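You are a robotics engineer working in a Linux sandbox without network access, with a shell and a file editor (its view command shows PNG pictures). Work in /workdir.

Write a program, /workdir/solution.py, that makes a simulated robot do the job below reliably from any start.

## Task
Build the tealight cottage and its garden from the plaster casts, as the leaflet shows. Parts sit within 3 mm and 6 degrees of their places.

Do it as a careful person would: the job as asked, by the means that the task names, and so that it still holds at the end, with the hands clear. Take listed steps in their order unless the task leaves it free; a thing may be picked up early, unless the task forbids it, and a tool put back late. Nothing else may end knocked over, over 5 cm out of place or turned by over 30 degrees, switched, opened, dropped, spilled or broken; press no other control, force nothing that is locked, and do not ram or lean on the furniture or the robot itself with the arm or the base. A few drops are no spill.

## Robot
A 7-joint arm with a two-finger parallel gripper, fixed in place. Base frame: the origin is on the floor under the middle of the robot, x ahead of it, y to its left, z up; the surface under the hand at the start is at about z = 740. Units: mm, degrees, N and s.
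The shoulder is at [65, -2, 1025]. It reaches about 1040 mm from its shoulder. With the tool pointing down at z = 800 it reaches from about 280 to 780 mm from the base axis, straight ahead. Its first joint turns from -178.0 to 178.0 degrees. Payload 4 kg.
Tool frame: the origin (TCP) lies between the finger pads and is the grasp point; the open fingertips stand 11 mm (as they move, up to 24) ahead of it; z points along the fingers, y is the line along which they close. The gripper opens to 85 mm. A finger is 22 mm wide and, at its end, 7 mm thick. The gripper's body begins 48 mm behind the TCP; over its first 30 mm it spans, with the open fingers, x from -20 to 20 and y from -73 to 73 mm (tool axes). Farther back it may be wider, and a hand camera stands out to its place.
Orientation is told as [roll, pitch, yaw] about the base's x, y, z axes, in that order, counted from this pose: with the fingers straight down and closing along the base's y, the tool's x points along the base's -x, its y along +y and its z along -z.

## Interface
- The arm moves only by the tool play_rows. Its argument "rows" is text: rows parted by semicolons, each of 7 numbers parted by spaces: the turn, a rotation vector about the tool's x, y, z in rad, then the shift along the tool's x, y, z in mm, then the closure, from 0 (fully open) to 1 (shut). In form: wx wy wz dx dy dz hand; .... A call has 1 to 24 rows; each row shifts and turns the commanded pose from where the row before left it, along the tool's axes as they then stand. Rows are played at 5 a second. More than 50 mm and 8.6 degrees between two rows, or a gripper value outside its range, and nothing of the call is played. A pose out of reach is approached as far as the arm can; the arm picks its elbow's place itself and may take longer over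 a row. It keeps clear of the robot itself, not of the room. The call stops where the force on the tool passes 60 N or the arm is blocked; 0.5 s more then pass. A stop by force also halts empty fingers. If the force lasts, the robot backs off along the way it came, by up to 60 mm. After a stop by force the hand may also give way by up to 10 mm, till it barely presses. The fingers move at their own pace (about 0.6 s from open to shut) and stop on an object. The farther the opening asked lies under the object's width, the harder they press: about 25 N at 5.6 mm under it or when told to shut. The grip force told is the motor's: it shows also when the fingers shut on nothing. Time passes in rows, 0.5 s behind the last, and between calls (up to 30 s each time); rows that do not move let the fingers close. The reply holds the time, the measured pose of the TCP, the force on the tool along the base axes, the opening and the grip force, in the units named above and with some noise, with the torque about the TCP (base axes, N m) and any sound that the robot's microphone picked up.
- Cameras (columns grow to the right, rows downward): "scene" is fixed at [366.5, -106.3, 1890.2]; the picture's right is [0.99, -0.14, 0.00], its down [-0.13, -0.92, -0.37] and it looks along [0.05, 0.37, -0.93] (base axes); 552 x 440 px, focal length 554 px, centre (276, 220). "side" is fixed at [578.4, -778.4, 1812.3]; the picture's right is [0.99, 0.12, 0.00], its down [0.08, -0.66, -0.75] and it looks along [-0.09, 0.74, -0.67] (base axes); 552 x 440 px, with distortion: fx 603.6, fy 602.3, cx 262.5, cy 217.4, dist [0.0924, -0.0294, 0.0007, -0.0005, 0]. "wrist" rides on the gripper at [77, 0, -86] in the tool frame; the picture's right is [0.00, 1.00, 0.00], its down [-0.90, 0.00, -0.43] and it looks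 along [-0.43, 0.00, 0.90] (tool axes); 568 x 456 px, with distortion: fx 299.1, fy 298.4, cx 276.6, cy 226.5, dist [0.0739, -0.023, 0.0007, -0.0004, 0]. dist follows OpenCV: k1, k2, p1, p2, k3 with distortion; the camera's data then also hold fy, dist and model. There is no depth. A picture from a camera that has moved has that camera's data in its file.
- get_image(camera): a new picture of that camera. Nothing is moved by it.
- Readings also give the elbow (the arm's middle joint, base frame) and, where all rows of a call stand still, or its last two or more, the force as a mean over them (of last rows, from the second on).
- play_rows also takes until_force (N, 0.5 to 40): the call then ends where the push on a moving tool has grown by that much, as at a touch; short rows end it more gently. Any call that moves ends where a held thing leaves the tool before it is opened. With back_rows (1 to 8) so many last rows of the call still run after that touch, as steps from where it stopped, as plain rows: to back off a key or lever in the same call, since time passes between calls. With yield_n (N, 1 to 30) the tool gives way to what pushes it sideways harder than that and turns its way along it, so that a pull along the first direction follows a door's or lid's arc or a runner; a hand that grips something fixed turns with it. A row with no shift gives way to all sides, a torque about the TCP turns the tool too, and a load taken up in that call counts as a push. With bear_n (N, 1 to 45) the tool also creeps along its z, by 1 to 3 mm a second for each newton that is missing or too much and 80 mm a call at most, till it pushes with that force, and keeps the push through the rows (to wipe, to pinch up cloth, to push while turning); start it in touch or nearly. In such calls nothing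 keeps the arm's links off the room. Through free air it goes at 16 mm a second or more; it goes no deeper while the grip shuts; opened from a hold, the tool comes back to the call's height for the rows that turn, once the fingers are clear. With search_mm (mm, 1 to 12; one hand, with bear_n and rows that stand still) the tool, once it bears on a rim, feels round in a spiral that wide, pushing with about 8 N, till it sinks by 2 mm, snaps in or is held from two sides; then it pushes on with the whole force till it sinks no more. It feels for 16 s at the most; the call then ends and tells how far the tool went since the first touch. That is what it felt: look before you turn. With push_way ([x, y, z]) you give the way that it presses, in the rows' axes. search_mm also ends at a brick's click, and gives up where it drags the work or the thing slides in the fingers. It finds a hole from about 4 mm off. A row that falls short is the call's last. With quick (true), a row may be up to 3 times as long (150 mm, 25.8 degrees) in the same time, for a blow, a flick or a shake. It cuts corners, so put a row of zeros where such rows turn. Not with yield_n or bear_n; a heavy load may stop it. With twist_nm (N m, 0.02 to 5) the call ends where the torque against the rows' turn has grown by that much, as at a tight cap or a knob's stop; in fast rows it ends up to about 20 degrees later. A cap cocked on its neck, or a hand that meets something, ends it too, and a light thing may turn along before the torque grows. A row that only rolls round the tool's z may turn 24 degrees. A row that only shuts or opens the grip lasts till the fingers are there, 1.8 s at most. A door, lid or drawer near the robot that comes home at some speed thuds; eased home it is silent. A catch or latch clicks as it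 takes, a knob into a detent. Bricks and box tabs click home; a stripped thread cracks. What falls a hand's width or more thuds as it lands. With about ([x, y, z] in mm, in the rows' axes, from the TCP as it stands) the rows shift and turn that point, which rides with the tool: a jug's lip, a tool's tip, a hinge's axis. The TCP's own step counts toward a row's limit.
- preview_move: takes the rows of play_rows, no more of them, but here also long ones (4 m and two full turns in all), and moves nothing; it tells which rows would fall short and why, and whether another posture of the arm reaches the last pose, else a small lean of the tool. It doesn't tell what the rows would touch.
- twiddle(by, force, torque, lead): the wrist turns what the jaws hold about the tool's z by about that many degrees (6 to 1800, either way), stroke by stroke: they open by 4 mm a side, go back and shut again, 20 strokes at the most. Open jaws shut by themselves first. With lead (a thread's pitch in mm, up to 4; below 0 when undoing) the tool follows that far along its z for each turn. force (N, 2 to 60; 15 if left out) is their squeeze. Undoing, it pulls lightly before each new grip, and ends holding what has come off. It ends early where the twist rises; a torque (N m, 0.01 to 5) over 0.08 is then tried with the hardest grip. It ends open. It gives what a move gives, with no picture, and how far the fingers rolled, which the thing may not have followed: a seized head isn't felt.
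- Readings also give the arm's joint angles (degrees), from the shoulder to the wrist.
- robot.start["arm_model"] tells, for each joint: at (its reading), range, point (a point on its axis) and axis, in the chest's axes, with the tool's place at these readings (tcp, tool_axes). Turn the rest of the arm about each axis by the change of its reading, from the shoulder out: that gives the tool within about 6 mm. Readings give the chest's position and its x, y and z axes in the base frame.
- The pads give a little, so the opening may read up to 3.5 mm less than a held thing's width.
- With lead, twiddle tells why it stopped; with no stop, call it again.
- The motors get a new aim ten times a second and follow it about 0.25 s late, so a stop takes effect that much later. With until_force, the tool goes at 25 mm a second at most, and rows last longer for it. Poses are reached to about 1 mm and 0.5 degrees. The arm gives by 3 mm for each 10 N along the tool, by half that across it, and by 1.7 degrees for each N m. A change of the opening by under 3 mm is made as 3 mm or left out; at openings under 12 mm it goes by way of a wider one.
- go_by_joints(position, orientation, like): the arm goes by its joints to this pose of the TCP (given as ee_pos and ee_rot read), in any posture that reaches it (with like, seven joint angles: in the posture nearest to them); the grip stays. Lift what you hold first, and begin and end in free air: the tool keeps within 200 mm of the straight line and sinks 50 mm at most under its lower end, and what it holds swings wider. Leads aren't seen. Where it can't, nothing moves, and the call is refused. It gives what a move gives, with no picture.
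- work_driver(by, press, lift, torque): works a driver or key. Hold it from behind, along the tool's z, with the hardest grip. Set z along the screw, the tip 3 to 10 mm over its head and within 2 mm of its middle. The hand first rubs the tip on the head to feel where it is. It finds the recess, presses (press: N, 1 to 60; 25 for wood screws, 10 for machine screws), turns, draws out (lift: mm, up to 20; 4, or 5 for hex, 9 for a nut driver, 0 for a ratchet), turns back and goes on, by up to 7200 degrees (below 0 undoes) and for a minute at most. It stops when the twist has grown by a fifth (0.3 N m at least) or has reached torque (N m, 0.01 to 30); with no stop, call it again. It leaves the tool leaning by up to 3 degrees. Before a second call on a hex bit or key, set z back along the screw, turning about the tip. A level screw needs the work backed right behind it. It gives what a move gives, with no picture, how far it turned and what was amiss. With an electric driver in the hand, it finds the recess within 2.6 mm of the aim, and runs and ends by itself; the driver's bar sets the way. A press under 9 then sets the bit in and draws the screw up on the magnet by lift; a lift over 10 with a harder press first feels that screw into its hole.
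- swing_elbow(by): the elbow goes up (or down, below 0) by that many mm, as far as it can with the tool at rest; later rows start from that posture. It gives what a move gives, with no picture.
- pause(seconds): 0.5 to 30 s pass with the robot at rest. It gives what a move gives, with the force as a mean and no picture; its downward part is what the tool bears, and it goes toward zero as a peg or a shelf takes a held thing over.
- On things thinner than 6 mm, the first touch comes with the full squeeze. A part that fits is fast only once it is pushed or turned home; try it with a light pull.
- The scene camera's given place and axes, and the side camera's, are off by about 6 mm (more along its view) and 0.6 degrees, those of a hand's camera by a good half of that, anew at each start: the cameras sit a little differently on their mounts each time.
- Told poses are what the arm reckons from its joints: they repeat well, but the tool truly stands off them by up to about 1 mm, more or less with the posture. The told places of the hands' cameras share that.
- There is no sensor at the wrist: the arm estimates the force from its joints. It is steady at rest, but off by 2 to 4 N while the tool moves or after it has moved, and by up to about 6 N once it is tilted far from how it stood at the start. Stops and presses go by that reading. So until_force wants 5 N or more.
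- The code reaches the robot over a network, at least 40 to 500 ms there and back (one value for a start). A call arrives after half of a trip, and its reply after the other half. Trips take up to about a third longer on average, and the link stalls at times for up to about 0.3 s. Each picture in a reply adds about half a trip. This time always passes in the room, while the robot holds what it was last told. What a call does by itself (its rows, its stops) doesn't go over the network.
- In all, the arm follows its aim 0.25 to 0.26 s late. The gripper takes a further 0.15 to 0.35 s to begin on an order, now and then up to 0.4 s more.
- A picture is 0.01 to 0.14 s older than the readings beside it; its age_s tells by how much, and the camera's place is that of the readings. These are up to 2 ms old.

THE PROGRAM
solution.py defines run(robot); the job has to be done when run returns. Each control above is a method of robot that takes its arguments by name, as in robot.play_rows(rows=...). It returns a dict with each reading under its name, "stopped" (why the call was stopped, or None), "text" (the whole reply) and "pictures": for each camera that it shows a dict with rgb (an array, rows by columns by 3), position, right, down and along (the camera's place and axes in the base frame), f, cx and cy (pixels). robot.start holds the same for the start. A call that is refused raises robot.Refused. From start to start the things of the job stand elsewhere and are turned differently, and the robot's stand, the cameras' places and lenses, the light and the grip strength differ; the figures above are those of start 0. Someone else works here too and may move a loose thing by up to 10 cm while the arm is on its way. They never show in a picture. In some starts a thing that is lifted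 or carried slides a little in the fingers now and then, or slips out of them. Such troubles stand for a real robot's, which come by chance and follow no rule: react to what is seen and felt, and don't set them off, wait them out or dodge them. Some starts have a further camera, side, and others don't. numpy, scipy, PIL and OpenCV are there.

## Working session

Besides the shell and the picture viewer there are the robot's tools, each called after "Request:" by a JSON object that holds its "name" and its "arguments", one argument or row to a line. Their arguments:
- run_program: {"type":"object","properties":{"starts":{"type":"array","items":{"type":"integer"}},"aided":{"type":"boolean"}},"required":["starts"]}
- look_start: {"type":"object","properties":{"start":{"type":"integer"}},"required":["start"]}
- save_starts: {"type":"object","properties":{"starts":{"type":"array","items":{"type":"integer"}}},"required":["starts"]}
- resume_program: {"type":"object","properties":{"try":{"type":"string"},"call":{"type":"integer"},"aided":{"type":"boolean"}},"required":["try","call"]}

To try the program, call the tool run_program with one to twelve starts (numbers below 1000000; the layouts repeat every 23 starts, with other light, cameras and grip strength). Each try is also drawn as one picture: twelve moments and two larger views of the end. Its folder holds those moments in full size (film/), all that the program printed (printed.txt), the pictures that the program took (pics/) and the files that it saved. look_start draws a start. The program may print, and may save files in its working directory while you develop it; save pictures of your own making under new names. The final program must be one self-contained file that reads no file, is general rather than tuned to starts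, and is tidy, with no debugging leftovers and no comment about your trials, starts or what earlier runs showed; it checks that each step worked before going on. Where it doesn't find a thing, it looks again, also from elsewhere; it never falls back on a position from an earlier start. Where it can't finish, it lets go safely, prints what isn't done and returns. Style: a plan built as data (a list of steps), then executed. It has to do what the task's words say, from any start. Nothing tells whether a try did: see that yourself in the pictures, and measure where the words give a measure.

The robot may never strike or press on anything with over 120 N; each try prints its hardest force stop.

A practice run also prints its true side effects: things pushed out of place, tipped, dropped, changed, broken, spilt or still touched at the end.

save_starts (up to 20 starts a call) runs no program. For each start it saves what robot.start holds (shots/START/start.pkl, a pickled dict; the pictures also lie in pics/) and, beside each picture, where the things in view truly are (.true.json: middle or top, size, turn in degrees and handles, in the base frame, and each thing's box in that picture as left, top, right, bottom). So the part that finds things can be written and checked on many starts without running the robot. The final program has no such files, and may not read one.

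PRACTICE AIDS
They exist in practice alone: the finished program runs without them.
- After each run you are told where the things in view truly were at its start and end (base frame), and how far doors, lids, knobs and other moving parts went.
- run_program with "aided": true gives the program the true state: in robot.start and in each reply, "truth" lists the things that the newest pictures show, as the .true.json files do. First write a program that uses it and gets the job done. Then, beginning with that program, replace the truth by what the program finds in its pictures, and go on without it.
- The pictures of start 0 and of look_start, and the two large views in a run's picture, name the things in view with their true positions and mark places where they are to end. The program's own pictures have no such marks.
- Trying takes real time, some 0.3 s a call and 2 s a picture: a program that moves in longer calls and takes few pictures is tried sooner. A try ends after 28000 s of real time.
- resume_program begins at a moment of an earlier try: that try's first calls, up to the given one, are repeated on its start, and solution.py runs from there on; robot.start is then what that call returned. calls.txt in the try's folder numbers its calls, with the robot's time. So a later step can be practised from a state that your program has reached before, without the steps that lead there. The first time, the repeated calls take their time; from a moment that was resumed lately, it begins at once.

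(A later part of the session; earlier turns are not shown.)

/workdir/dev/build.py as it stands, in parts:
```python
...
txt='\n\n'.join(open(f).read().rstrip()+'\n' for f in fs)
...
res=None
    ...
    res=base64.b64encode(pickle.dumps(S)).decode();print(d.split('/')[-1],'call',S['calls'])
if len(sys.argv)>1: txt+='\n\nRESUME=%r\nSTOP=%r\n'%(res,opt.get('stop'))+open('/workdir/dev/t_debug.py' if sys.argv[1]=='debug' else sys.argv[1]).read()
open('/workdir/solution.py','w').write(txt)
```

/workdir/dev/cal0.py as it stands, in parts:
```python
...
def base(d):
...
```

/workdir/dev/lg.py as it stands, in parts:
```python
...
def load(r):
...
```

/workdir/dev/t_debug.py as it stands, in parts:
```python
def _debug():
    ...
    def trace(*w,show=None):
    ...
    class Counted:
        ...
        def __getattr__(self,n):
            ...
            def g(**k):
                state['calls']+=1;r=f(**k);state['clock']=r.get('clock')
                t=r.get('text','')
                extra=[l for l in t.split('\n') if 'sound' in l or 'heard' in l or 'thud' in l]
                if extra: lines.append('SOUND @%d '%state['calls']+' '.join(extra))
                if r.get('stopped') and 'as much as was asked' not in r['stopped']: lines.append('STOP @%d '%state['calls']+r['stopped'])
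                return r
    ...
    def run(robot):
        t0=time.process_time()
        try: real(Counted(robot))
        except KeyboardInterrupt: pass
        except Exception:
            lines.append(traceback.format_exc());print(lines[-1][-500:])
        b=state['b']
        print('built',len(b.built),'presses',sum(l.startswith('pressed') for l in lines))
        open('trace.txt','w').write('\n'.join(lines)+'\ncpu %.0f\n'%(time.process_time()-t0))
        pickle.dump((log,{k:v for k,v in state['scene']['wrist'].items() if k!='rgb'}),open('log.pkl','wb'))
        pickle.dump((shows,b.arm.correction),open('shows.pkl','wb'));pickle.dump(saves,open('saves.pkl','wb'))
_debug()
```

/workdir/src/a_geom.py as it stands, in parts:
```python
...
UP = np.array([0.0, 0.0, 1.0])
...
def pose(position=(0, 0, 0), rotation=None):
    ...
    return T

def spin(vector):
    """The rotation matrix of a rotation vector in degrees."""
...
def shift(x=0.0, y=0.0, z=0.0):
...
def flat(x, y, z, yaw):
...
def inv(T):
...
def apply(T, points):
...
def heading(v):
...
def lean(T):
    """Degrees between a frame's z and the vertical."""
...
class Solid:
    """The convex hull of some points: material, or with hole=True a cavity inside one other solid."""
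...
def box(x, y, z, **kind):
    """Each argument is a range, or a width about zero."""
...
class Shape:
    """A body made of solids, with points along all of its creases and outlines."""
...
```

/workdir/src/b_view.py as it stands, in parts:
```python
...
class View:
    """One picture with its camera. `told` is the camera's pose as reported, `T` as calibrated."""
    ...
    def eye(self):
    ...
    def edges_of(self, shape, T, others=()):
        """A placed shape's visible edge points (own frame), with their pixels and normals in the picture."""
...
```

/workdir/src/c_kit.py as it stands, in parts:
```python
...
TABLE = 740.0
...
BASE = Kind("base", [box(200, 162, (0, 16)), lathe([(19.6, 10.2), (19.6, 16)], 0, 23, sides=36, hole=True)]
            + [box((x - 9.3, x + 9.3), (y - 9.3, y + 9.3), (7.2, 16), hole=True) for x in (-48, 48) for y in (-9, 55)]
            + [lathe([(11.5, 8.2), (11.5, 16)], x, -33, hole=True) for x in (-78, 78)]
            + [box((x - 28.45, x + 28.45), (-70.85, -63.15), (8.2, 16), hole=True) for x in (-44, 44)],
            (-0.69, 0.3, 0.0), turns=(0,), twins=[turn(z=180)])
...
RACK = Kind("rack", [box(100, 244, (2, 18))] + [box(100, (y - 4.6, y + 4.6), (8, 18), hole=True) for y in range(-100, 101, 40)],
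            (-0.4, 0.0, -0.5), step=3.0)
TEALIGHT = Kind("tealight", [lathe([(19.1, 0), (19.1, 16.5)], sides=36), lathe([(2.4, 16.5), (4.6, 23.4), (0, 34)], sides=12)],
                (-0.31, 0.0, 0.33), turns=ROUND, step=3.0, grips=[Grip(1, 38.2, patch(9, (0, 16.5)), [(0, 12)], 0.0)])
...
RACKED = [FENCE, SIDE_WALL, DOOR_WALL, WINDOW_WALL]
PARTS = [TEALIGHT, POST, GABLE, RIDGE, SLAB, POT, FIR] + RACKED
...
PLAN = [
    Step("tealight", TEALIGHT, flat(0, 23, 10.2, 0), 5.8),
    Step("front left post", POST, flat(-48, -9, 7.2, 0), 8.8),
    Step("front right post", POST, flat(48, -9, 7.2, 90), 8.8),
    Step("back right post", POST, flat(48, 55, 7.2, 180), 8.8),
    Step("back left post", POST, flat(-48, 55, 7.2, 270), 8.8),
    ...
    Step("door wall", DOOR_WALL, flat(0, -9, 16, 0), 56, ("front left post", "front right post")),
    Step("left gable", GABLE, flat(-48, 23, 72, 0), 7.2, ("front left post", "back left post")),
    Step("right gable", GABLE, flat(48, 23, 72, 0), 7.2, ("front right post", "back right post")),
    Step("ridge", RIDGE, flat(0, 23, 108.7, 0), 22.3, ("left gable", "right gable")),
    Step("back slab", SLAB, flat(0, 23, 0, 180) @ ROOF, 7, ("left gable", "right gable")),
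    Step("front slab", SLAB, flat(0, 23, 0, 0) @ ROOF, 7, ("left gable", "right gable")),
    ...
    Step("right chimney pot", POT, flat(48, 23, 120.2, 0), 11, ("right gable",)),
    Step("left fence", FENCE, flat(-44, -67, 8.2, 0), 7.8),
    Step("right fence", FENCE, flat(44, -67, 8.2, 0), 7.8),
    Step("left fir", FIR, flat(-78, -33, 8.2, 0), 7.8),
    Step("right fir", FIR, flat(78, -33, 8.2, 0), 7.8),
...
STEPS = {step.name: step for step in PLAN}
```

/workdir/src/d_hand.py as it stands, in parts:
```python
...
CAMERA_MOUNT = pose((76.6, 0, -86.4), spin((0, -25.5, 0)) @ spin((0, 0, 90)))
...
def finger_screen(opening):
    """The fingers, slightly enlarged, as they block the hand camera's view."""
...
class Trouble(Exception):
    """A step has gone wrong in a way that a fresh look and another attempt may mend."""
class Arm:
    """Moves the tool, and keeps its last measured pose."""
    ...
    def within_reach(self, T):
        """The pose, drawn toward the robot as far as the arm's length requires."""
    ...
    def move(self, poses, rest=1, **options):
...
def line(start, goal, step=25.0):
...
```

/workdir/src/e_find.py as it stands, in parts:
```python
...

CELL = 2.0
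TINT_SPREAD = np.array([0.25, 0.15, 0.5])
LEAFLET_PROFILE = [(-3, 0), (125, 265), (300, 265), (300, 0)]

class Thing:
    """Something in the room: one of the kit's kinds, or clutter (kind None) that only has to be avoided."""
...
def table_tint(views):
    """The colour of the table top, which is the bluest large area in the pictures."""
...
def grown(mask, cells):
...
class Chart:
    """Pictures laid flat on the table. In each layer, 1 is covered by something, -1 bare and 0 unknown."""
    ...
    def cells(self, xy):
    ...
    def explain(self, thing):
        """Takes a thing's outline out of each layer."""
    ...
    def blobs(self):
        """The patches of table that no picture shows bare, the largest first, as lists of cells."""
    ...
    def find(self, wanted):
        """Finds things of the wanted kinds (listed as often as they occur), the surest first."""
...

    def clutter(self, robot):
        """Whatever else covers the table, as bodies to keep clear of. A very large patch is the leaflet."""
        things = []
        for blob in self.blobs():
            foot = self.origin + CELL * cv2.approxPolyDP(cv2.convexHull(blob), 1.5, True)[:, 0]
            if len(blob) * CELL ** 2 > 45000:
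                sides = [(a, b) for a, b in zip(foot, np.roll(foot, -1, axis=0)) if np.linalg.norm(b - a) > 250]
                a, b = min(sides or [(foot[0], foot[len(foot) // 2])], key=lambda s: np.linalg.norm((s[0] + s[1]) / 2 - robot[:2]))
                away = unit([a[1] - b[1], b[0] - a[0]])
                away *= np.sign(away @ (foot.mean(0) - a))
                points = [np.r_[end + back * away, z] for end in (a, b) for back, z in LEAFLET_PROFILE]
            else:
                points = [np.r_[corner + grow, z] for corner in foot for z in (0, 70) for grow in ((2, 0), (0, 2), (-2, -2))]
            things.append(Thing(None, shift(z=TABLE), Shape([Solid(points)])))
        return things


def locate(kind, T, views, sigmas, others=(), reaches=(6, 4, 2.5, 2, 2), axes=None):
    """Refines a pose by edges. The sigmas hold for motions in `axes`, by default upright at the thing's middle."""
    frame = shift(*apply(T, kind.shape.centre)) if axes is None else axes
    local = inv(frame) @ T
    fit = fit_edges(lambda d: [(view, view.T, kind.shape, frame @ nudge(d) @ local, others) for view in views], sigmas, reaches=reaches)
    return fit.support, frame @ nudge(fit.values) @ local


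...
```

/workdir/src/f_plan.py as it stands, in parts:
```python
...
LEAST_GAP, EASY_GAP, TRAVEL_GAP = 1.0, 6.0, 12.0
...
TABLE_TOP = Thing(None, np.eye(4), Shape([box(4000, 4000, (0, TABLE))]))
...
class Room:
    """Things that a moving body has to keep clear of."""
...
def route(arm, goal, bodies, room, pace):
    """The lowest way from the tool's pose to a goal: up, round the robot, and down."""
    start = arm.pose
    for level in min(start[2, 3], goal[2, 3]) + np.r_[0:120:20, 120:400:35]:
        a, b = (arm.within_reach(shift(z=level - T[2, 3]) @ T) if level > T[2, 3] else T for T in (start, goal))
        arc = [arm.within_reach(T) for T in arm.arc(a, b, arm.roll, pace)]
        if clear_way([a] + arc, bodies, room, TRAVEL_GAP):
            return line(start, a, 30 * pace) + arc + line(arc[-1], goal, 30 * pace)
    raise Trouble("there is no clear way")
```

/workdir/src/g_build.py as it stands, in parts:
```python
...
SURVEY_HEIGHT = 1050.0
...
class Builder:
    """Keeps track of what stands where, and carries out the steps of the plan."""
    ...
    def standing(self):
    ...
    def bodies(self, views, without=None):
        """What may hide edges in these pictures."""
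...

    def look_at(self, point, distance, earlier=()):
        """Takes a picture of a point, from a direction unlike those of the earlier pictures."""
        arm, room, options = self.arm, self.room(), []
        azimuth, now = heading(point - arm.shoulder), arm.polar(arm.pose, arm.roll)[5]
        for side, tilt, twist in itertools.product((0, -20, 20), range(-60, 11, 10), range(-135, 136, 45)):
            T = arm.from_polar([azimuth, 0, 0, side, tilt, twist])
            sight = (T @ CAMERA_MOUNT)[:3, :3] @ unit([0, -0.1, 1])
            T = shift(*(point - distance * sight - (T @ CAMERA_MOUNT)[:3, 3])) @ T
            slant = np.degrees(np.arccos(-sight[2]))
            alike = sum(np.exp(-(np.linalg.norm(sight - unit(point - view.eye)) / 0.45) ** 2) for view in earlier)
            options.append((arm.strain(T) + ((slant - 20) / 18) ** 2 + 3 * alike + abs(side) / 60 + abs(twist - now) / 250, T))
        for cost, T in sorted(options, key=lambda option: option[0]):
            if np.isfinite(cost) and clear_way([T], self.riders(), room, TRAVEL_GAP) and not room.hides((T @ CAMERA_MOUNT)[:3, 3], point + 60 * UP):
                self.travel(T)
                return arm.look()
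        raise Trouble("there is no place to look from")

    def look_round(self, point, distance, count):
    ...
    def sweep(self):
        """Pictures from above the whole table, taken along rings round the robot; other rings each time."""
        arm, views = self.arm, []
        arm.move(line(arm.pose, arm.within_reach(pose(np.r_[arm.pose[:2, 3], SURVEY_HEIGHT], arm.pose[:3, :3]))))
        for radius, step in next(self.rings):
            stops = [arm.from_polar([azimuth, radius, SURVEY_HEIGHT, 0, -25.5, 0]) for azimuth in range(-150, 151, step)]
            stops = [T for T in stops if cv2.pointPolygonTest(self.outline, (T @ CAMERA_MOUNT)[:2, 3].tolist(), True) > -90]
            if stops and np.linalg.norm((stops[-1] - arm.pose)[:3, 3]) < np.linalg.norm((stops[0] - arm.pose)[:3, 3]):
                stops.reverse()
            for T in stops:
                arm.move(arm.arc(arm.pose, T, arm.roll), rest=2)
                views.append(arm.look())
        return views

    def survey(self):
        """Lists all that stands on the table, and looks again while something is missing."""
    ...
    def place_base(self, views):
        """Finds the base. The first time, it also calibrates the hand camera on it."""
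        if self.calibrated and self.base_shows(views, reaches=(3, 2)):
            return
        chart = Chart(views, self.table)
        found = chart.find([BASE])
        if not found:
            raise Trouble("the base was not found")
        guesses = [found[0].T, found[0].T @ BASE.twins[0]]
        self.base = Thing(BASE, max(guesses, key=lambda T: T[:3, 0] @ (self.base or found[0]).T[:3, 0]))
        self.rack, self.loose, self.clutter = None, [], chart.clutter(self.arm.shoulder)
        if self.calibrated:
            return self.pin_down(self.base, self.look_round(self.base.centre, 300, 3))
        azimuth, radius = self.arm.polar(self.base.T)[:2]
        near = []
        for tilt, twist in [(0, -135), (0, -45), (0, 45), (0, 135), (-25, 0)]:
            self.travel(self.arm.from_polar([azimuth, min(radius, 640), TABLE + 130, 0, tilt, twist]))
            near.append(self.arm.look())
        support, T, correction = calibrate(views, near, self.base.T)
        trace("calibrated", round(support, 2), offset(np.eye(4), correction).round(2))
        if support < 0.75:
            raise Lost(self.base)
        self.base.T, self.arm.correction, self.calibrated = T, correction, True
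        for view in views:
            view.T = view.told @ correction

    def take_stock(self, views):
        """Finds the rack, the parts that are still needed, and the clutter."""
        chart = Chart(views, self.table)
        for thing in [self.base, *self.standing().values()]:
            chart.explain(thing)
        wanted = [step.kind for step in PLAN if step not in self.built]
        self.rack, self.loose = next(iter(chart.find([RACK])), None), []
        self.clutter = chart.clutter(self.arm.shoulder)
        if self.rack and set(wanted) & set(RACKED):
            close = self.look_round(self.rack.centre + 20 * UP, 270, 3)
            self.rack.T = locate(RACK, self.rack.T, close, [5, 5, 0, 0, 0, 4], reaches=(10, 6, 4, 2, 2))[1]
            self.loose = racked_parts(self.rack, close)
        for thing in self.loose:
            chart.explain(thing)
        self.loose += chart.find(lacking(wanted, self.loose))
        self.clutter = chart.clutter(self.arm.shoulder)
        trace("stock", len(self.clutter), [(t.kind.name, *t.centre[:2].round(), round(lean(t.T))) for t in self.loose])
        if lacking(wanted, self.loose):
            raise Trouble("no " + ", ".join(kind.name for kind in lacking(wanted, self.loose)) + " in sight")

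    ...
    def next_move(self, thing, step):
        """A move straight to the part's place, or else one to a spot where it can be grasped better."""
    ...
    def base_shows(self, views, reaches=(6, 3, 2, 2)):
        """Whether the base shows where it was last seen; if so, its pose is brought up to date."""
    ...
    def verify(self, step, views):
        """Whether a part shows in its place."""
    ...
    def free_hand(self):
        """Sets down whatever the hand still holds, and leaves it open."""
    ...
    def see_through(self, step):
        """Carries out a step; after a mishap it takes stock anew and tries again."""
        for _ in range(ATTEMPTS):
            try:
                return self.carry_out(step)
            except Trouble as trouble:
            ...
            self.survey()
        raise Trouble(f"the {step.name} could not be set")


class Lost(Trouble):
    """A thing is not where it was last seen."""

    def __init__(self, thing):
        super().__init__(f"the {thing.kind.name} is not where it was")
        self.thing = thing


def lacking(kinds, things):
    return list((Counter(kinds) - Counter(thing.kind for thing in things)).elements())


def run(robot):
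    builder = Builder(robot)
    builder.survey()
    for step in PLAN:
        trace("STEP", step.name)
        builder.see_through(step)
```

```bash
cd /workdir; cat > dev/off.py <<'E'
import pickle,numpy as np,sys,glob,time,os
exec('\n'.join(open(f).read() for f in sorted(glob.glob('/workdir/src/*.py'))))
np.set_printoptions(precision=2,suppress=True,linewidth=200,legacy='1.25')
KINDS={k.name:k for k in PARTS+[BASE,RACK]}
def unpack(p): return p and (Thing(KINDS[p[0]],p[1]) if p[0] else Thing(None,p[1],Shape([Solid(p[2])])))
class Run:
    def __init__(s,r):
        s.d=r if os.path.isdir(r) else glob.glob('/workdir/runs/%s*'%r)[0]
        s.log,s.K=pickle.load(open(s.d+'/log.pkl','rb'));s.shows,s.corr=pickle.load(open(s.d+'/shows.pkl','rb'))
        s.saves=pickle.load(open(s.d+'/saves.pkl','rb'))
        s.tools=[l[2]@inv(CAMERA_MOUNT) for l in s.log]
    def view(s,i):
        _,rgb,told,op=s.log[i]
        p=dict(s.K,rgb=cv2.imdecode(rgb,1),position=told[:3,3],right=told[:3,0],down=told[:3,1],along=told[:3,2])
        v=View(p,s.corr);v.tool=s.tools[i];v.opening=op;v.screens=[(finger_screen(int(round(op))),v.tool)];return v
    def sweeps(s):
        hi=[abs(T[2,3]-1050)<3 and abs(180-lean(T)-25.5)<2 for T in s.tools];out=[]
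        for k,g in itertools.groupby(range(len(hi)),lambda i:hi[i]):
            g=list(g)
            if k and len(g)>4: out.append(g)
        return out
    def builder(s,name):
        S=s.saves[name];b=Builder.__new__(Builder)
        start=pickle.load(open('/workdir/shots/0/start.pkl','rb'))
        b.arm=Arm(type('R',(),dict(start=start)))
        b.base,b.rack=unpack(S['base']),unpack(S['rack']);b.loose=[unpack(p) for p in S['loose']];b.clutter=[unpack(p) for p in S['clutter']]
        b.built={STEPS[n]:T for n,T in S['built'].items()};b.table=S['table'];b.outline=S['outline'];b.held=b.grasp=None
        return b
def tile(ims,n,f='/workdir/view/a.png'):
    rows=[]
    for i in range(0,len(ims),n):
        q=ims[i:i+n];h=max(x.shape[0] for x in q);rows.append(np.hstack([cv2.copyMakeBorder(x,0,h-x.shape[0],0,2,0) for x in q]))
    w=max(x.shape[1] for x in rows)
    cv2.imwrite(f,np.vstack([cv2.copyMakeBorder(x,0,2,0,w-x.shape[1],0) for x in rows]))
def chart_im(ch,things=()):
    im=np.zeros(ch.bare.shape+(3,),'uint8');im[(np.array(ch.layers)>0).any(0)]=(90,90,90);im[ch.bare]=(120,70,30)
    for th in things:
        for s in th.shape.material: cv2.polylines(im,[cv2.convexHull(ch.cells(apply(th.T,s.points)).round().astype('int32'))],True,(0,255,255) if th.kind else (0,0,255))
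    x,y,w,h=cv2.boundingRect(ch.top);return im[y:y+h,x:x+w][::-1]
E
cat > /tmp/a.py <<'E'
exec(open('/workdir/dev/off.py').read())
R=Run('014');ims=[]
for g in R.sweeps()[:2]:
    V=[R.view(i) for i in g];ch=Chart(V,table_tint(V));ims.append(chart_im(ch,ch.clutter(np.zeros(3))))
V=[R.view(i) for i in R.sweeps()[0]]
best=max(V,key=lambda v:-np.linalg.norm(v.eye[:2]-(520,430)))
ims.append(cv2.resize(best.rgb[:,:,::-1],None,fx=1.2,fy=1.2,interpolation=cv2.INTER_CUBIC))
tile(ims,2)
E
python3 /tmp/a.py
```

```text
(no output)
```

View /workdir/view/a.png

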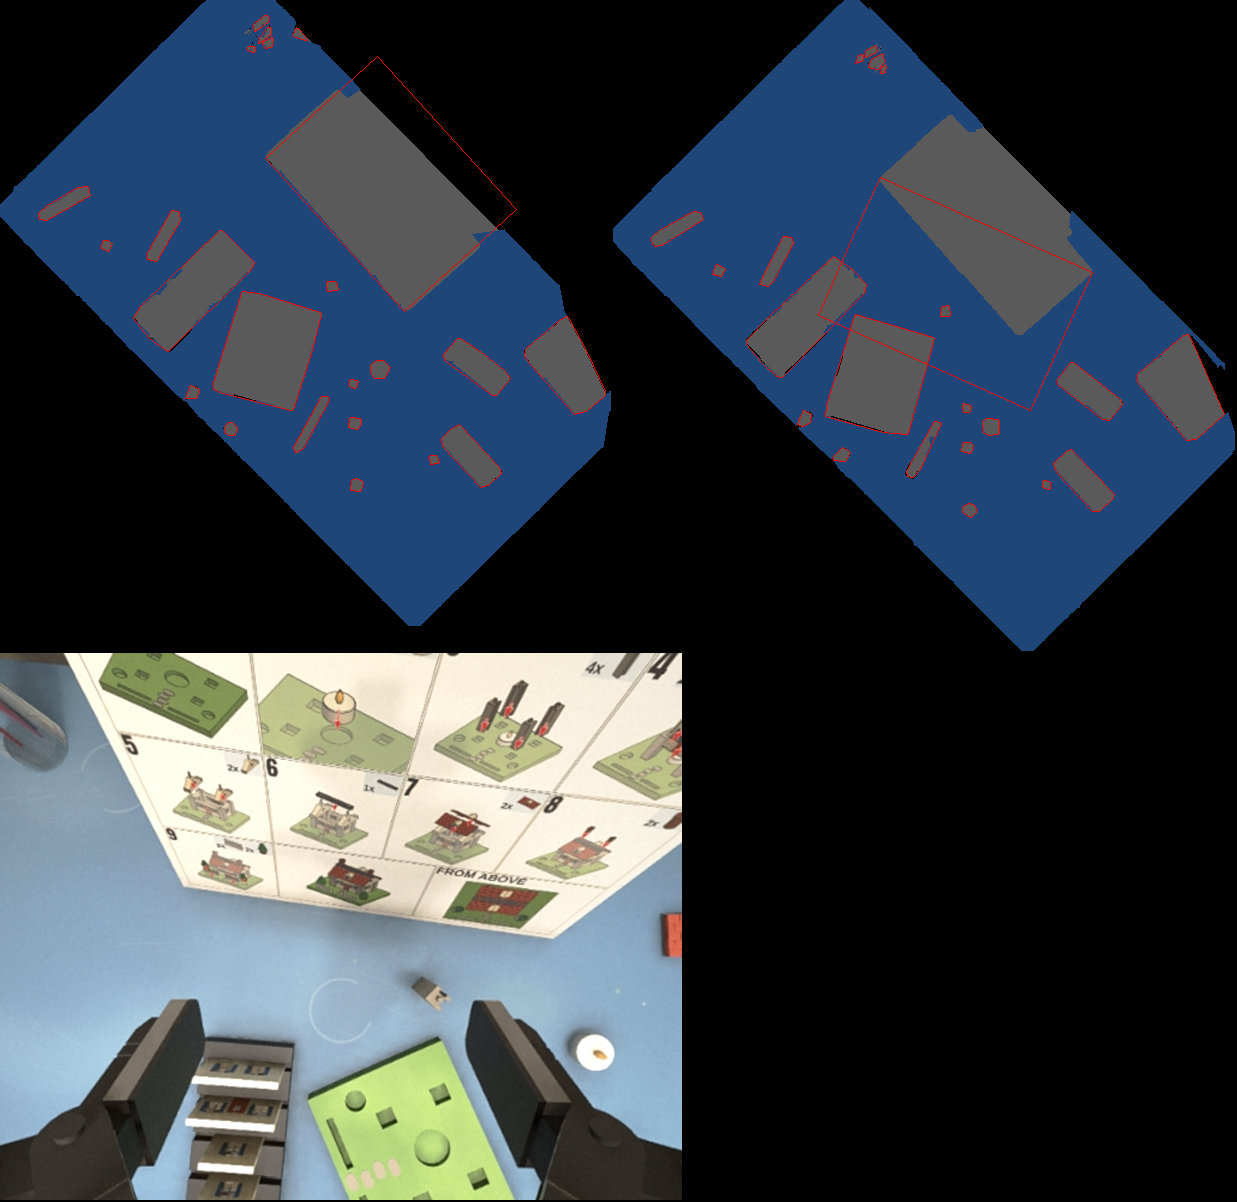

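```bash
cd /workdir; python3 - <<'E'
p='src/e_find.py';s=open(p).read()
a=s.index('    def clutter(self, robot):');b=s.index('def locate(')
s=s[:a]+'''    def leaflet(self, robot):
        """The leaflet's stand, if it shows: a very large patch with a straight edge toward the robot."""
        for blob in self.blobs()[:1]:
            if len(blob) * CELL ** 2 > 45000:
                rim = self.origin + CELL * blob[grown(self.bare, 1)[blob[:, 1], blob[:, 0]]]
                lines = []
                for yaw in heading(rim.mean(0) - robot[:2]) + np.arange(-55, 55, 0.5):
                    back, along = (rim @ spin((0, 0, yaw))[:2, :2]).T
                    steps = np.round(back / 4)
                    values, counts = np.unique(steps, return_counts=True)
                    front = 4 * values[counts.argmax()]
                    lines.append((counts.max(), yaw, front, along[np.abs(back - front) < 6]))
                _, yaw, front, along = max(lines, key=lambda line: line[0])
                points = [(front + back, end, z) for end in (along.min(), along.max()) for back, z in LEAFLET_PROFILE]
                thing = Thing(None, flat(0, 0, TABLE, yaw), Shape([Solid(points)]))
                self.explain(thing)
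                return [thing]
        return []

    def clutter(self):
        """Whatever else covers the table, as boxes to keep clear of."""
        things = []
        for blob in self.blobs():
            middle, size, yaw = cv2.minAreaRect(blob)
            place = flat(*(self.origin + CELL * np.array(middle)), TABLE, yaw)
            things.append(Thing(None, place, Shape([box(*(CELL * np.array(size) + 2), (0, LOOSE_HEIGHT))])))
        return things


'''+s[b:]
s=s.replace("CELL = 2.0\n","CELL = 2.0\nLOOSE_HEIGHT = 72.0\n")
open(p,'w').write(s)
p='src/f_plan.py';s=open(p).read()
s=s.replace('''    """The lowest way from the tool's pose to a goal: up, round the robot, and down."""
    start = arm.pose
''','''    """The lowest way from the tool's pose to a goal: up, round the robot, and down.

    A long way also stays above any loose thing, which may have been moved since it was seen.
    """
    start = arm.pose
    if np.linalg.norm((goal - start)[:2, 3]) > 60:
        room = Room(room.things + [Thing(None, shift(z=LOOSE_HEIGHT - TRAVEL_GAP / 2), TABLE_TOP.shape)])
''')
open(p,'w').write(s)
p='src/g_build.py';s=open(p).read()
s=s.replace("self.rack, self.loose, self.clutter = None, [], chart.clutter(self.arm.shoulder)","self.rack, self.loose, self.clutter = None, [], chart.leaflet(self.arm.shoulder) + chart.clutter()")
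s=s.replace('''        self.rack, self.loose = next(iter(chart.find([RACK])), None), []
        self.clutter = chart.clutter(self.arm.shoulder)
''','''        leaflet = chart.leaflet(self.arm.shoulder)
        self.rack, self.loose = next(iter(chart.find([RACK])), None), []
        self.clutter = leaflet + chart.clutter()
''')
s=s.replace("        self.clutter = chart.clutter(self.arm.shoulder)\n","        self.clutter = leaflet + chart.clutter()\n")
s=s.replace('''        raise Trouble(f"the {step.name} could not be set")
''','''        raise Trouble(f"the {step.name} could not be set")

    def inspect(self):
        """Looks the cottage over. Returns the steps whose parts show to be out of place, and counts them as undone."""
        views = self.look_round(self.base.centre + 50 * UP, 280, 4)
        if not self.base_shows(views):
            self.survey()
            views = self.look_round(self.base.centre + 50 * UP, 280, 4)
        faulty = []
        for step, thing in zip(list(self.built), self.standing().values()):
            shown = sum(view.edges_of(*thing.body, self.bodies([view], thing))[3].sum() for view in views)
            trace("shown", step.name, round(shown))
            if shown > 60 and not self.verify(step, views):
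                faulty.append(step)
        for step in faulty:
            del self.built[step]
        return faulty

    def retire(self):
        """Frees the hand and lifts it clear of the work."""
        self.free_hand()
        self.rise()
''')
s=s.replace('''        arm.move(line(arm.pose, arm.within_reach(pose(np.r_[arm.pose[:2, 3], SURVEY_HEIGHT], arm.pose[:3, :3]))))
''','''        self.rise()
''')
s=s.replace('''    def look_at(self''','''    def rise(self):
        arm = self.arm
        arm.move(line(arm.pose, arm.within_reach(shift(z=SURVEY_HEIGHT - arm.pose[2, 3]) @ arm.pose)))

    def look_at(self''')
s=s[:s.index('def run(robot)')]+'''def run(robot):
    builder = Builder(robot)
    try:
        builder.survey()
        for step in PLAN:
            builder.see_through(step)
        for step in builder.inspect():
            builder.see_through(step)
    except Trouble as trouble:
        print(f"Stopping: {trouble}.")
    builder.retire()
    undone = [step.name for step in PLAN if step not in builder.built]
    print("Not done: " + ", ".join(undone) + "." if undone else "The cottage and its garden are built.")
'''
open(p,'w').write(s)
E
cat > /tmp/a.py <<'E'
exec(open('/workdir/dev/off.py').read())
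import cProfile,pstats
R=Run('014');ims=[]
for g in R.sweeps():
    V=[R.view(i) for i in g];ch=Chart(V,table_tint(V));l=ch.leaflet(np.zeros(3))[0];print(apply(l.T,l.shape.corners)[[0,4]].ravel(),len(ch.clutter()))
pr=cProfile.Profile();pr.enable()
t=time.time();F=ch.find([s.kind for s in PLAN if s.kind not in RACKED]);print('find',time.time()-t)
for n in ['tealight','front right post','left gable','back slab','left fir','left fence']:
    b=R.builder(n);st=STEPS[n];t=time.time()
    print(n,[round(b.next_move(x,st)[0],1) for x in b.loose if x.kind is st.kind],time.time()-t)
pr.disable();pstats.Stats(pr).sort_stats('cumtime').print_stats(18)
E
python3 /tmp/a.py | cut -c1-150
```

```text
[672.99 347.51 740.   391.94 660.77 740.  ] 21
[673.1  347.34 740.   391.31 661.53 740.  ] 21
[672.62 344.87 740.   392.23 664.28 740.  ] 19
find 9.081505537033081
tealight [1.6] 2.113006353378296
front right post [0.0, 18.0, 0.6] 73.111563205719
left gable [0.0, 0.0] 0.3919525146484375
back slab [1.7, 1.7] 0.46736860275268555
left fir [0.4, 0.4] 3.1670384407043457
left fence [1.0, 1.2] 1.1297366619110107
         75207034 function calls (75206829 primitive calls) in 89.481 seconds

   Ordered by: cumulative time
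   List reduced from 297 to 18 due to restriction <18>

   ncalls  tottime  percall  cumtime  percall filename:lineno(function)
       12    0.001    0.000   80.379    6.698 <string>:1327(next_move)
       28    0.165    0.006   80.264    2.867 <string>:1096(best_move)
    48671    0.531    0.000   70.867    0.001 <string>:1072(choose)
    87066   10.182    0.000   43.721    0.001 <string>:996(gap)
    22515    0.023    0.000   32.008    0.001 <string>:1011(hides)
    22515    0.109    0.000   31.985    0.001 {built-in method builtins.any}
   653318    1.131    0.000   31.876    0.000 <string>:1012(<genexpr>)
   630803    7.677    0.000   18.971    0.000 <string>:190(hides)
   206510    0.701    0.000   12.334    0.000 <string>:974(separation)
    91804    5.329    0.000   10.577    0.000 <string>:970(blocks)
  6640748   10.078    0.000   10.078    0.000 {method 'reduce' of 'numpy.ufunc' objects}
  2840612    8.364    0.000    9.139    0.000 <string>:63(apply)
        1    0.001    0.001    9.081    9.081 <string>:864(find)
      149    0.022    0.000    8.975    0.060 <string>:849(recognise)
     2720    0.593    0.000    8.689    0.003 <string>:826(match)
  1295844    4.161    0.000    8.182    0.000 <string>:59(inv)
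```

```bash
cd /workdir; python3 dev/build.py debug
```

```text
(no output)
```

Request:
{"name": "run_program", "arguments": {
  "starts": [1,2,3,4,6,7]
}}

```text
start 1: the program ran to its end; ended at 191 s after 90 calls; force stops 0; side effects: none; picture: runs/015_start1/film.png
truly, at the start (base frame, mm): garden base middle [417.0, 394.0, 748.0], turned -124.0 degrees; battery tealight middle [297.0, 272.0, 757.0], turned 37.0 degrees; corner post middle [24.0, 613.0, 776.0], turned 125.0 degrees; corner post middle [361.0, 574.0, 776.0], turned -137.0 degrees; corner post middle [279.0, 322.0, 776.0], turned 62.0 degrees; corner post middle [122.0, 636.0, 776.0], turned 146.0 degrees; picket fence middle [180.0, 392.0, 764.0], turned -45.0 degrees; picket fence middle [209.0, 421.0, 764.0], turned -45.0 degrees; side wall middle [237.0, 449.0, 776.0], turned -45.0 degrees; side wall middle [265.0, 477.0, 776.0], turned -45.0 degrees; door wall middle [293.0, 506.0, 776.0], turned -45.0 degrees; window wall middle [322.0, 534.0, 776.0], turned -45.0 degrees; cottage gable middle [116.0, 529.0, 770.0], turned 85.0 degrees; roof slab middle [458.0, 134.0, 754.0], turned 137.0 degrees; chimney pot middle [629.0, 159.0, 752.0], turned 159.0 degrees; potted fir middle [672.0, 33.0, 769.0], turned 102.0 degrees
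truly, at the end (base frame, mm): garden base middle [417.0, 394.0, 748.0], turned -124.0 degrees; battery tealight middle [579.0, 35.0, 757.0], turned -56.0 degrees; corner post middle [24.0, 613.0, 776.0], turned 125.0 degrees; corner post middle [361.0, 574.0, 776.0], turned -137.0 degrees; corner post middle [279.0, 322.0, 776.0], turned 62.0 degrees; corner post middle [122.0, 636.0, 776.0], turned 146.0 degrees; picket fence middle [180.0, 392.0, 764.0], turned -45.0 degrees; picket fence middle [209.0, 421.0, 764.0], turned -45.0 degrees; side wall middle [237.0, 449.0, 776.0], turned -45.0 degrees; side wall middle [265.0, 477.0, 776.0], turned -45.0 degrees; door wall middle [293.0, 506.0, 776.0], turned -45.0 degrees; window wall middle [322.0, 534.0, 776.0], turned -45.0 degrees; cottage gable middle [116.0, 529.0, 770.0], turned 85.0 degrees; roof slab middle [458.0, 134.0, 754.0], turned 137.0 degrees; chimney pot middle [629.0, 159.0, 752.0], turned 159.0 degrees; potted fir middle [672.0, 33.0, 769.0], turned 102.0 degrees
tealight: the arm stopped: fell short.
Stopping: the arm stopped: fell short.
Not done: tealight, front left post, front right post, back right post, back left post, window wall, left wall, right wall, door wall, left gable, right gable, ridge, back slab, front slab, left chimney pot, right chimney pot, left fence, right fence, left fir, right fir.
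built 0 presses 0

start 2: the program ran to its end; ended at 1169 s after 563 calls; force stops 0; side effects: none; picture: runs/015_start2/film.png
truly, at the start (base frame, mm): garden base middle [481.0, -56.0, 748.0], turned -93.0 degrees; battery tealight middle [708.0, -441.0, 757.0], turned -3.0 degrees; corner post middle [619.0, 311.0, 776.0], turned -164.0 degrees; corner post middle [374.0, 260.0, 776.0], turned 58.0 degrees; corner post middle [372.0, 451.0, 776.0], turned -170.0 degrees; corner post middle [647.0, -3.0, 776.0], turned 59.0 degrees; picket fence middle [394.0, 159.0, 764.0], turned -95.0 degrees; picket fence middle [434.0, 155.0, 764.0], turned -95.0 degrees; side wall middle [474.0, 152.0, 776.0], turned -95.0 degrees; side wall middle [514.0, 148.0, 776.0], turned -95.0 degrees; door wall middle [554.0, 144.0, 776.0], turned -95.0 degrees; window wall middle [593.0, 140.0, 776.0], turned -95.0 degrees; cottage gable middle [485.0, 308.0, 770.0], turned 167.0 degrees; roof slab middle [399.0, -376.0, 754.0], turned -129.0 degrees; chimney pot middle [607.0, -169.0, 752.0], turned 168.0 degrees; potted fir middle [730.0, -293.0, 769.0], turned -111.0 degrees
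truly, at the end (base frame, mm): garden base middle [481.0, -56.0, 748.0], turned -93.0 degrees; battery tealight middle [504.0, -57.0, 767.0], turned 132.0 degrees; corner post middle [533.0, -107.0, 783.0], turned 87.0 degrees; corner post middle [474.0, -8.0, 783.0], turned -93.0 degrees; corner post middle [538.0, -11.0, 783.0], turned 177.0 degrees; corner post middle [469.0, -104.0, 783.0], turned -3.0 degrees; picket fence middle [394.0, 159.0, 764.0], turned -95.0 degrees; picket fence middle [434.0, 155.0, 764.0], turned -95.0 degrees; side wall middle [506.0, -10.0, 784.0], turned -4.0 degrees; side wall middle [500.0, -105.0, 784.0], turned 177.0 degrees; door wall middle [471.0, -55.0, 784.0], turned 87.0 degrees; window wall middle [535.0, -59.0, 784.0], turned 86.0 degrees; cottage gable middle [501.0, -105.0, 842.0], turned 87.0 degrees; roof slab middle [399.0, -376.0, 754.0], turned -129.0 degrees; chimney pot middle [607.0, -169.0, 752.0], turned 168.0 degrees; potted fir middle [730.0, -293.0, 769.0], turned -111.0 degrees
left wall: it does not go in.
ridge: no grasp suits it.
ridge: no grasp suits it.
Stopping: the arm stopped: fell short.
Not done: ridge, back slab, front slab, left chimney pot, right chimney pot, left fence, right fence, left fir, right fir.
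built 11 presses 20

start 3: the program ran to its end; ended at 1199 s after 651 calls; force stops 0; side effects: none; picture: runs/015_start3/film.png
truly, at the start (base frame, mm): garden base middle [476.0, 466.0, 748.0], turned -44.0 degrees; battery tealight middle [857.0, 176.0, 757.0], turned 168.0 degrees; corner post middle [74.0, 611.0, 776.0], turned -146.0 degrees; corner post middle [344.0, 281.0, 776.0], turned 151.0 degrees; corner post middle [257.0, 378.0, 776.0], turned -31.0 degrees; corner post middle [214.0, 703.0, 776.0], turned 115.0 degrees; picket fence middle [182.0, 455.0, 764.0], turned -48.0 degrees; picket fence middle [212.0, 481.0, 764.0], turned -48.0 degrees; side wall middle [242.0, 508.0, 776.0], turned -48.0 degrees; side wall middle [272.0, 535.0, 776.0], turned -48.0 degrees; door wall middle [302.0, 561.0, 776.0], turned -48.0 degrees; window wall middle [332.0, 588.0, 776.0], turned -48.0 degrees; cottage gable middle [324.0, 743.0, 770.0], turned 87.0 degrees; roof slab middle [639.0, 271.0, 754.0], turned 163.0 degrees; chimney pot middle [444.0, 235.0, 752.0], turned -47.0 degrees; potted fir middle [375.0, 383.0, 769.0], turned 21.0 degrees
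truly, at the end (base frame, mm): garden base middle [476.0, 466.0, 748.0], turned -44.0 degrees; battery tealight middle [492.0, 482.0, 767.0], turned 109.0 degrees; corner post middle [504.0, 426.0, 783.0], turned 46.0 degrees; corner post middle [435.0, 493.0, 783.0], turned -44.0 degrees; corner post middle [549.0, 473.0, 783.0], turned 136.0 degrees; corner post middle [479.0, 539.0, 783.0], turned -134.0 degrees; picket fence middle [182.0, 455.0, 764.0], turned -48.0 degrees; picket fence middle [212.0, 481.0, 764.0], turned -48.0 degrees; side wall middle [526.0, 450.0, 784.0], turned 46.0 degrees; side wall middle [457.0, 516.0, 784.0], turned -134.0 degrees; door wall middle [470.0, 459.0, 784.0], turned 136.0 degrees; window wall middle [514.0, 505.0, 784.0], turned 136.0 degrees; cottage gable middle [324.0, 743.0, 770.0], turned 87.0 degrees; roof slab middle [639.0, 271.0, 754.0], turned 163.0 degrees; chimney pot middle [444.0, 235.0, 752.0], turned -47.0 degrees; potted fir middle [375.0, 383.0, 769.0], turned 21.0 degrees
right wall: it does not go in.
door wall: the part is not in the hand as expected.
right gable: no grasp suits it.
right gable: no grasp suits it.
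right gable: no grasp suits it.
right gable: no grasp suits it.
Stopping: the right gable could not be set.
Not done: right gable, ridge, back slab, front slab, left chimney pot, right chimney pot, left fence, right fence, left fir, right fir.
built 10 presses 19

start 4: the program ran to its end; ended at 177 s after 90 calls; force stops 0; side effects: ct post2 is still touched; picture: runs/015_start4/film.png
truly, at the start (base frame, mm): garden base middle [465.0, 303.0, 748.0], turned -52.0 degrees; battery tealight middle [806.0, 150.0, 757.0], turned -179.0 degrees; corner post middle [244.0, 695.0, 776.0], turned -8.0 degrees; corner post middle [187.0, 514.0, 776.0], turned -107.0 degrees; corner post middle [368.0, 215.0, 776.0], turned -104.0 degrees; corner post middle [479.0, 517.0, 776.0], turned 118.0 degrees; picket fence middle [231.0, 370.0, 764.0], turned -47.0 degrees; picket fence middle [260.0, 397.0, 764.0], turned -47.0 degrees; side wall middle [290.0, 425.0, 776.0], turned -47.0 degrees; side wall middle [319.0, 452.0, 776.0], turned -47.0 degrees; door wall middle [348.0, 479.0, 776.0], turned -47.0 degrees; window wall middle [378.0, 506.0, 776.0], turned -47.0 degrees; cottage gable middle [258.0, 596.0, 770.0], turned 143.0 degrees; roof slab middle [499.0, 56.0, 754.0], turned 144.0 degrees; chimney pot middle [665.0, -63.0, 752.0], turned 149.0 degrees; potted fir middle [661.0, 251.0, 769.0], turned -31.0 degrees
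truly, at the end (base frame, mm): garden base middle [465.0, 303.0, 748.0], turned -52.0 degrees; battery tealight middle [483.0, 316.0, 767.0], turned 114.0 degrees; corner post middle [244.0, 695.0, 776.0], turned -8.0 degrees; corner post middle [187.0, 514.0, 776.0], turned -107.0 degrees; corner post middle [392.0, 277.0, 920.0], turned -78.0 degrees; corner post middle [479.0, 517.0, 776.0], turned 118.0 degrees; picket fence middle [231.0, 370.0, 764.0], turned -47.0 degrees; picket fence middle [260.0, 397.0, 764.0], turned -47.0 degrees; side wall middle [290.0, 425.0, 776.0], turned -47.0 degrees; side wall middle [319.0, 452.0, 776.0], turned -47.0 degrees; door wall middle [348.0, 479.0, 776.0], turned -47.0 degrees; window wall middle [378.0, 506.0, 776.0], turned -47.0 degrees; cottage gable middle [258.0, 596.0, 770.0], turned 143.0 degrees; roof slab middle [499.0, 56.0, 754.0], turned 144.0 degrees; chimney pot middle [665.0, -63.0, 752.0], turned 149.0 degrees; potted fir middle [661.0, 251.0, 769.0], turned -31.0 degrees
front left post: the arm stopped: fell short.
Stopping: the arm stopped: fell short.
  self.travel(shift(z=20) @ target @ inv(self.held.T))
    ~~~~~~~~~~~^^^^^^^^^^^^^^^^^^^^^^^^^^^^^^^^^^^^^^^^^
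  File "solution.py", line 1190, in travel
    self.arm.move(route(self.arm, goal, self.riders(), self.room(), 0.6 if self.held else 1.0), rest=2)
    ~~~~~~~~~~~~~^^^^^^^^^^^^^^^^^^^^^^^^^^^^^^^^^^^^^^^^^^^^^^^^^^^^^^^^^^^^^^^^^^^^^^^^^^^^^^^^^^^^^^
  File "solution.py", line 656, in move
    raise Trouble(f"the arm stopped: {stopped}")
<run_path>.Trouble: the arm stopped: fell short

built 1 presses 1

start 6: the program ran to its end; ended at 125 s after 52 calls; force stops 0; side effects: none; picture: runs/015_start6/film.png
truly, at the start (base frame, mm): garden base middle [467.0, 315.0, 748.0], turned -101.0 degrees; battery tealight middle [614.0, 14.0, 757.0], turned -51.0 degrees; corner post middle [168.0, 589.0, 776.0], turned 151.0 degrees; corner post middle [178.0, 498.0, 776.0], turned -56.0 degrees; corner post middle [211.0, 563.0, 776.0], turned 97.0 degrees; corner post middle [591.0, 435.0, 776.0], turned 83.0 degrees; picket fence middle [244.0, 381.0, 764.0], turned -45.0 degrees; picket fence middle [272.0, 409.0, 764.0], turned -45.0 degrees; side wall middle [301.0, 438.0, 776.0], turned -45.0 degrees; side wall middle [329.0, 466.0, 776.0], turned -45.0 degrees; door wall middle [357.0, 495.0, 776.0], turned -45.0 degrees; window wall middle [385.0, 523.0, 776.0], turned -45.0 degrees; cottage gable middle [152.0, 703.0, 770.0], turned 60.0 degrees; roof slab middle [565.0, 118.0, 754.0], turned -28.0 degrees; chimney pot middle [812.0, 58.0, 752.0], turned 146.0 degrees; potted fir middle [704.0, -48.0, 769.0], turned 43.0 degrees
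truly, at the end (base frame, mm): garden base middle [467.0, 315.0, 748.0], turned -101.0 degrees; battery tealight middle [614.0, 14.0, 757.0], turned -51.0 degrees; corner post middle [168.0, 589.0, 776.0], turned 151.0 degrees; corner post middle [178.0, 498.0, 776.0], turned -56.0 degrees; corner post middle [211.0, 563.0, 776.0], turned 97.0 degrees; corner post middle [591.0, 435.0, 776.0], turned 83.0 degrees; picket fence middle [244.0, 381.0, 764.0], turned -45.0 degrees; picket fence middle [272.0, 409.0, 764.0], turned -45.0 degrees; side wall middle [301.0, 438.0, 776.0], turned -45.0 degrees; side wall middle [329.0, 466.0, 776.0], turned -45.0 degrees; door wall middle [357.0, 495.0, 776.0], turned -45.0 degrees; window wall middle [385.0, 523.0, 776.0], turned -45.0 degrees; cottage gable middle [152.0, 703.0, 770.0], turned 60.0 degrees; roof slab middle [565.0, 118.0, 754.0], turned -28.0 degrees; chimney pot middle [812.0, 58.0, 752.0], turned 146.0 degrees; potted fir middle [704.0, -48.0, 769.0], turned 43.0 degrees
tealight: the arm stopped: fell short.
Stopping: the arm stopped: fell short.
in run
    builder.retire()
    ~~~~~~~~~~~~~~^^
  File "solution.py", line 1563, in retire
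    self.rise()
    ~~~~~~~~~^^
  File "solution.py", line 1194, in rise
    arm.move(line(arm.pose, arm.within_reach(shift(z=SURVEY_HEIGHT - arm.pose[2, 3]) @ arm.pose)))
    ~~~~~~~~^^^^^^^^^^^^^^^^^^^^^^^^^^^^^^^^^^^^^^^^^^^^^^^^^^^^^^^^^^^^^^^^^^^^^^^^^^^^^^^^^^^^^^
  File "solution.py", line 656, in move
    raise Trouble(f"the arm stopped: {stopped}")
<run_path>.Trouble: the arm stopped: fell short

built 0 presses 0

start 7: the program ran to its end; ended at 122 s after 56 calls; force stops 0; side effects: none; picture: runs/015_start7/film.png
truly, at the start (base frame, mm): garden base middle [440.0, 357.0, 748.0], turned 40.0 degrees; battery tealight middle [676.0, 194.0, 757.0], turned -48.0 degrees; corner post middle [298.0, 268.0, 776.0], turned -146.0 degrees; corner post middle [198.0, 693.0, 776.0], turned -54.0 degrees; corner post middle [428.0, 522.0, 776.0], turned 162.0 degrees; corner post middle [401.0, 581.0, 776.0], turned 128.0 degrees; picket fence middle [157.0, 416.0, 764.0], turned -68.0 degrees; picket fence middle [194.0, 431.0, 764.0], turned -68.0 degrees; side wall middle [231.0, 447.0, 776.0], turned -68.0 degrees; side wall middle [268.0, 462.0, 776.0], turned -68.0 degrees; door wall middle [305.0, 477.0, 776.0], turned -68.0 degrees; window wall middle [342.0, 492.0, 776.0], turned -68.0 degrees; cottage gable middle [21.0, 544.0, 770.0], turned 14.0 degrees; roof slab middle [692.0, 6.0, 754.0], turned -37.0 degrees; chimney pot middle [593.0, 329.0, 752.0], turned 19.0 degrees; potted fir middle [545.0, 235.0, 769.0], turned -71.0 degrees
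truly, at the end (base frame, mm): garden base middle [440.0, 357.0, 748.0], turned 40.0 degrees; battery tealight middle [636.0, 132.0, 757.0], turned -47.0 degrees; corner post middle [298.0, 268.0, 776.0], turned -146.0 degrees; corner post middle [198.0, 693.0, 776.0], turned -54.0 degrees; corner post middle [428.0, 522.0, 776.0], turned 162.0 degrees; corner post middle [401.0, 581.0, 776.0], turned 128.0 degrees; picket fence middle [157.0, 416.0, 764.0], turned -68.0 degrees; picket fence middle [194.0, 431.0, 764.0], turned -68.0 degrees; side wall middle [231.0, 447.0, 776.0], turned -68.0 degrees; side wall middle [268.0, 462.0, 776.0], turned -68.0 degrees; door wall middle [305.0, 477.0, 776.0], turned -68.0 degrees; window wall middle [342.0, 492.0, 776.0], turned -68.0 degrees; cottage gable middle [21.0, 544.0, 770.0], turned 14.0 degrees; roof slab middle [692.0, 6.0, 754.0], turned -37.0 degrees; chimney pot middle [593.0, 329.0, 752.0], turned 19.0 degrees; potted fir middle [545.0, 235.0, 769.0], turned -71.0 degrees
tealight: the arm stopped: fell short.
Stopping: the arm stopped: fell short.
in run
    builder.retire()
    ~~~~~~~~~~~~~~^^
  File "solution.py", line 1563, in retire
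    self.rise()
    ~~~~~~~~~^^
  File "solution.py", line 1194, in rise
    arm.move(line(arm.pose, arm.within_reach(shift(z=SURVEY_HEIGHT - arm.pose[2, 3]) @ arm.pose)))
    ~~~~~~~~^^^^^^^^^^^^^^^^^^^^^^^^^^^^^^^^^^^^^^^^^^^^^^^^^^^^^^^^^^^^^^^^^^^^^^^^^^^^^^^^^^^^^^
  File "solution.py", line 656, in move
    raise Trouble(f"the arm stopped: {stopped}")
<run_path>.Trouble: the arm stopped: fell short

built 0 presses 0
```

```bash
cd /workdir; python3 - <<'E'
p='dev/t_debug.py';s=open(p).read()
s=s.replace("                t=r.get('text','')\n","                t=r.get('text','');calls.append((n,k,{a:b for a,b in r.items() if a!='pictures'}))\n")
s=s.replace("log=[];","calls=[];log=[];")
s=s.replace("pickle.dump(saves,","pickle.dump(calls,open('calls.pkl','wb'));pickle.dump(saves,")
s=s.replace("lines.append(traceback.format_exc());print(lines[-1][-500:])","lines.append(traceback.format_exc());print('CRASH',lines[-1][-120:])")
open(p,'w').write(s)
E
sed -i 's/print("Not done: " + ", ".join(undone) + "." if undone/print("Not done: " + ", ".join(undone)[:60] + "." if undone/' src/g_build.py; python3 dev/build.py debug stop="front left post"; sed -i 's/", ".join(undone)\[:60\]/", ".join(undone)/' src/g_build.py
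python3 - <<'E'
p='/workdir/dev/build.py';s=open(p).read()
s=s.replace("if len(sys.argv)>1: txt+=","if len(sys.argv)>1: txt=txt.replace('.join(undone)','.join(undone[:2])')\nif len(sys.argv)>1: txt+=")
open(p,'w').write(s)
E
```

```text
(no output)
```

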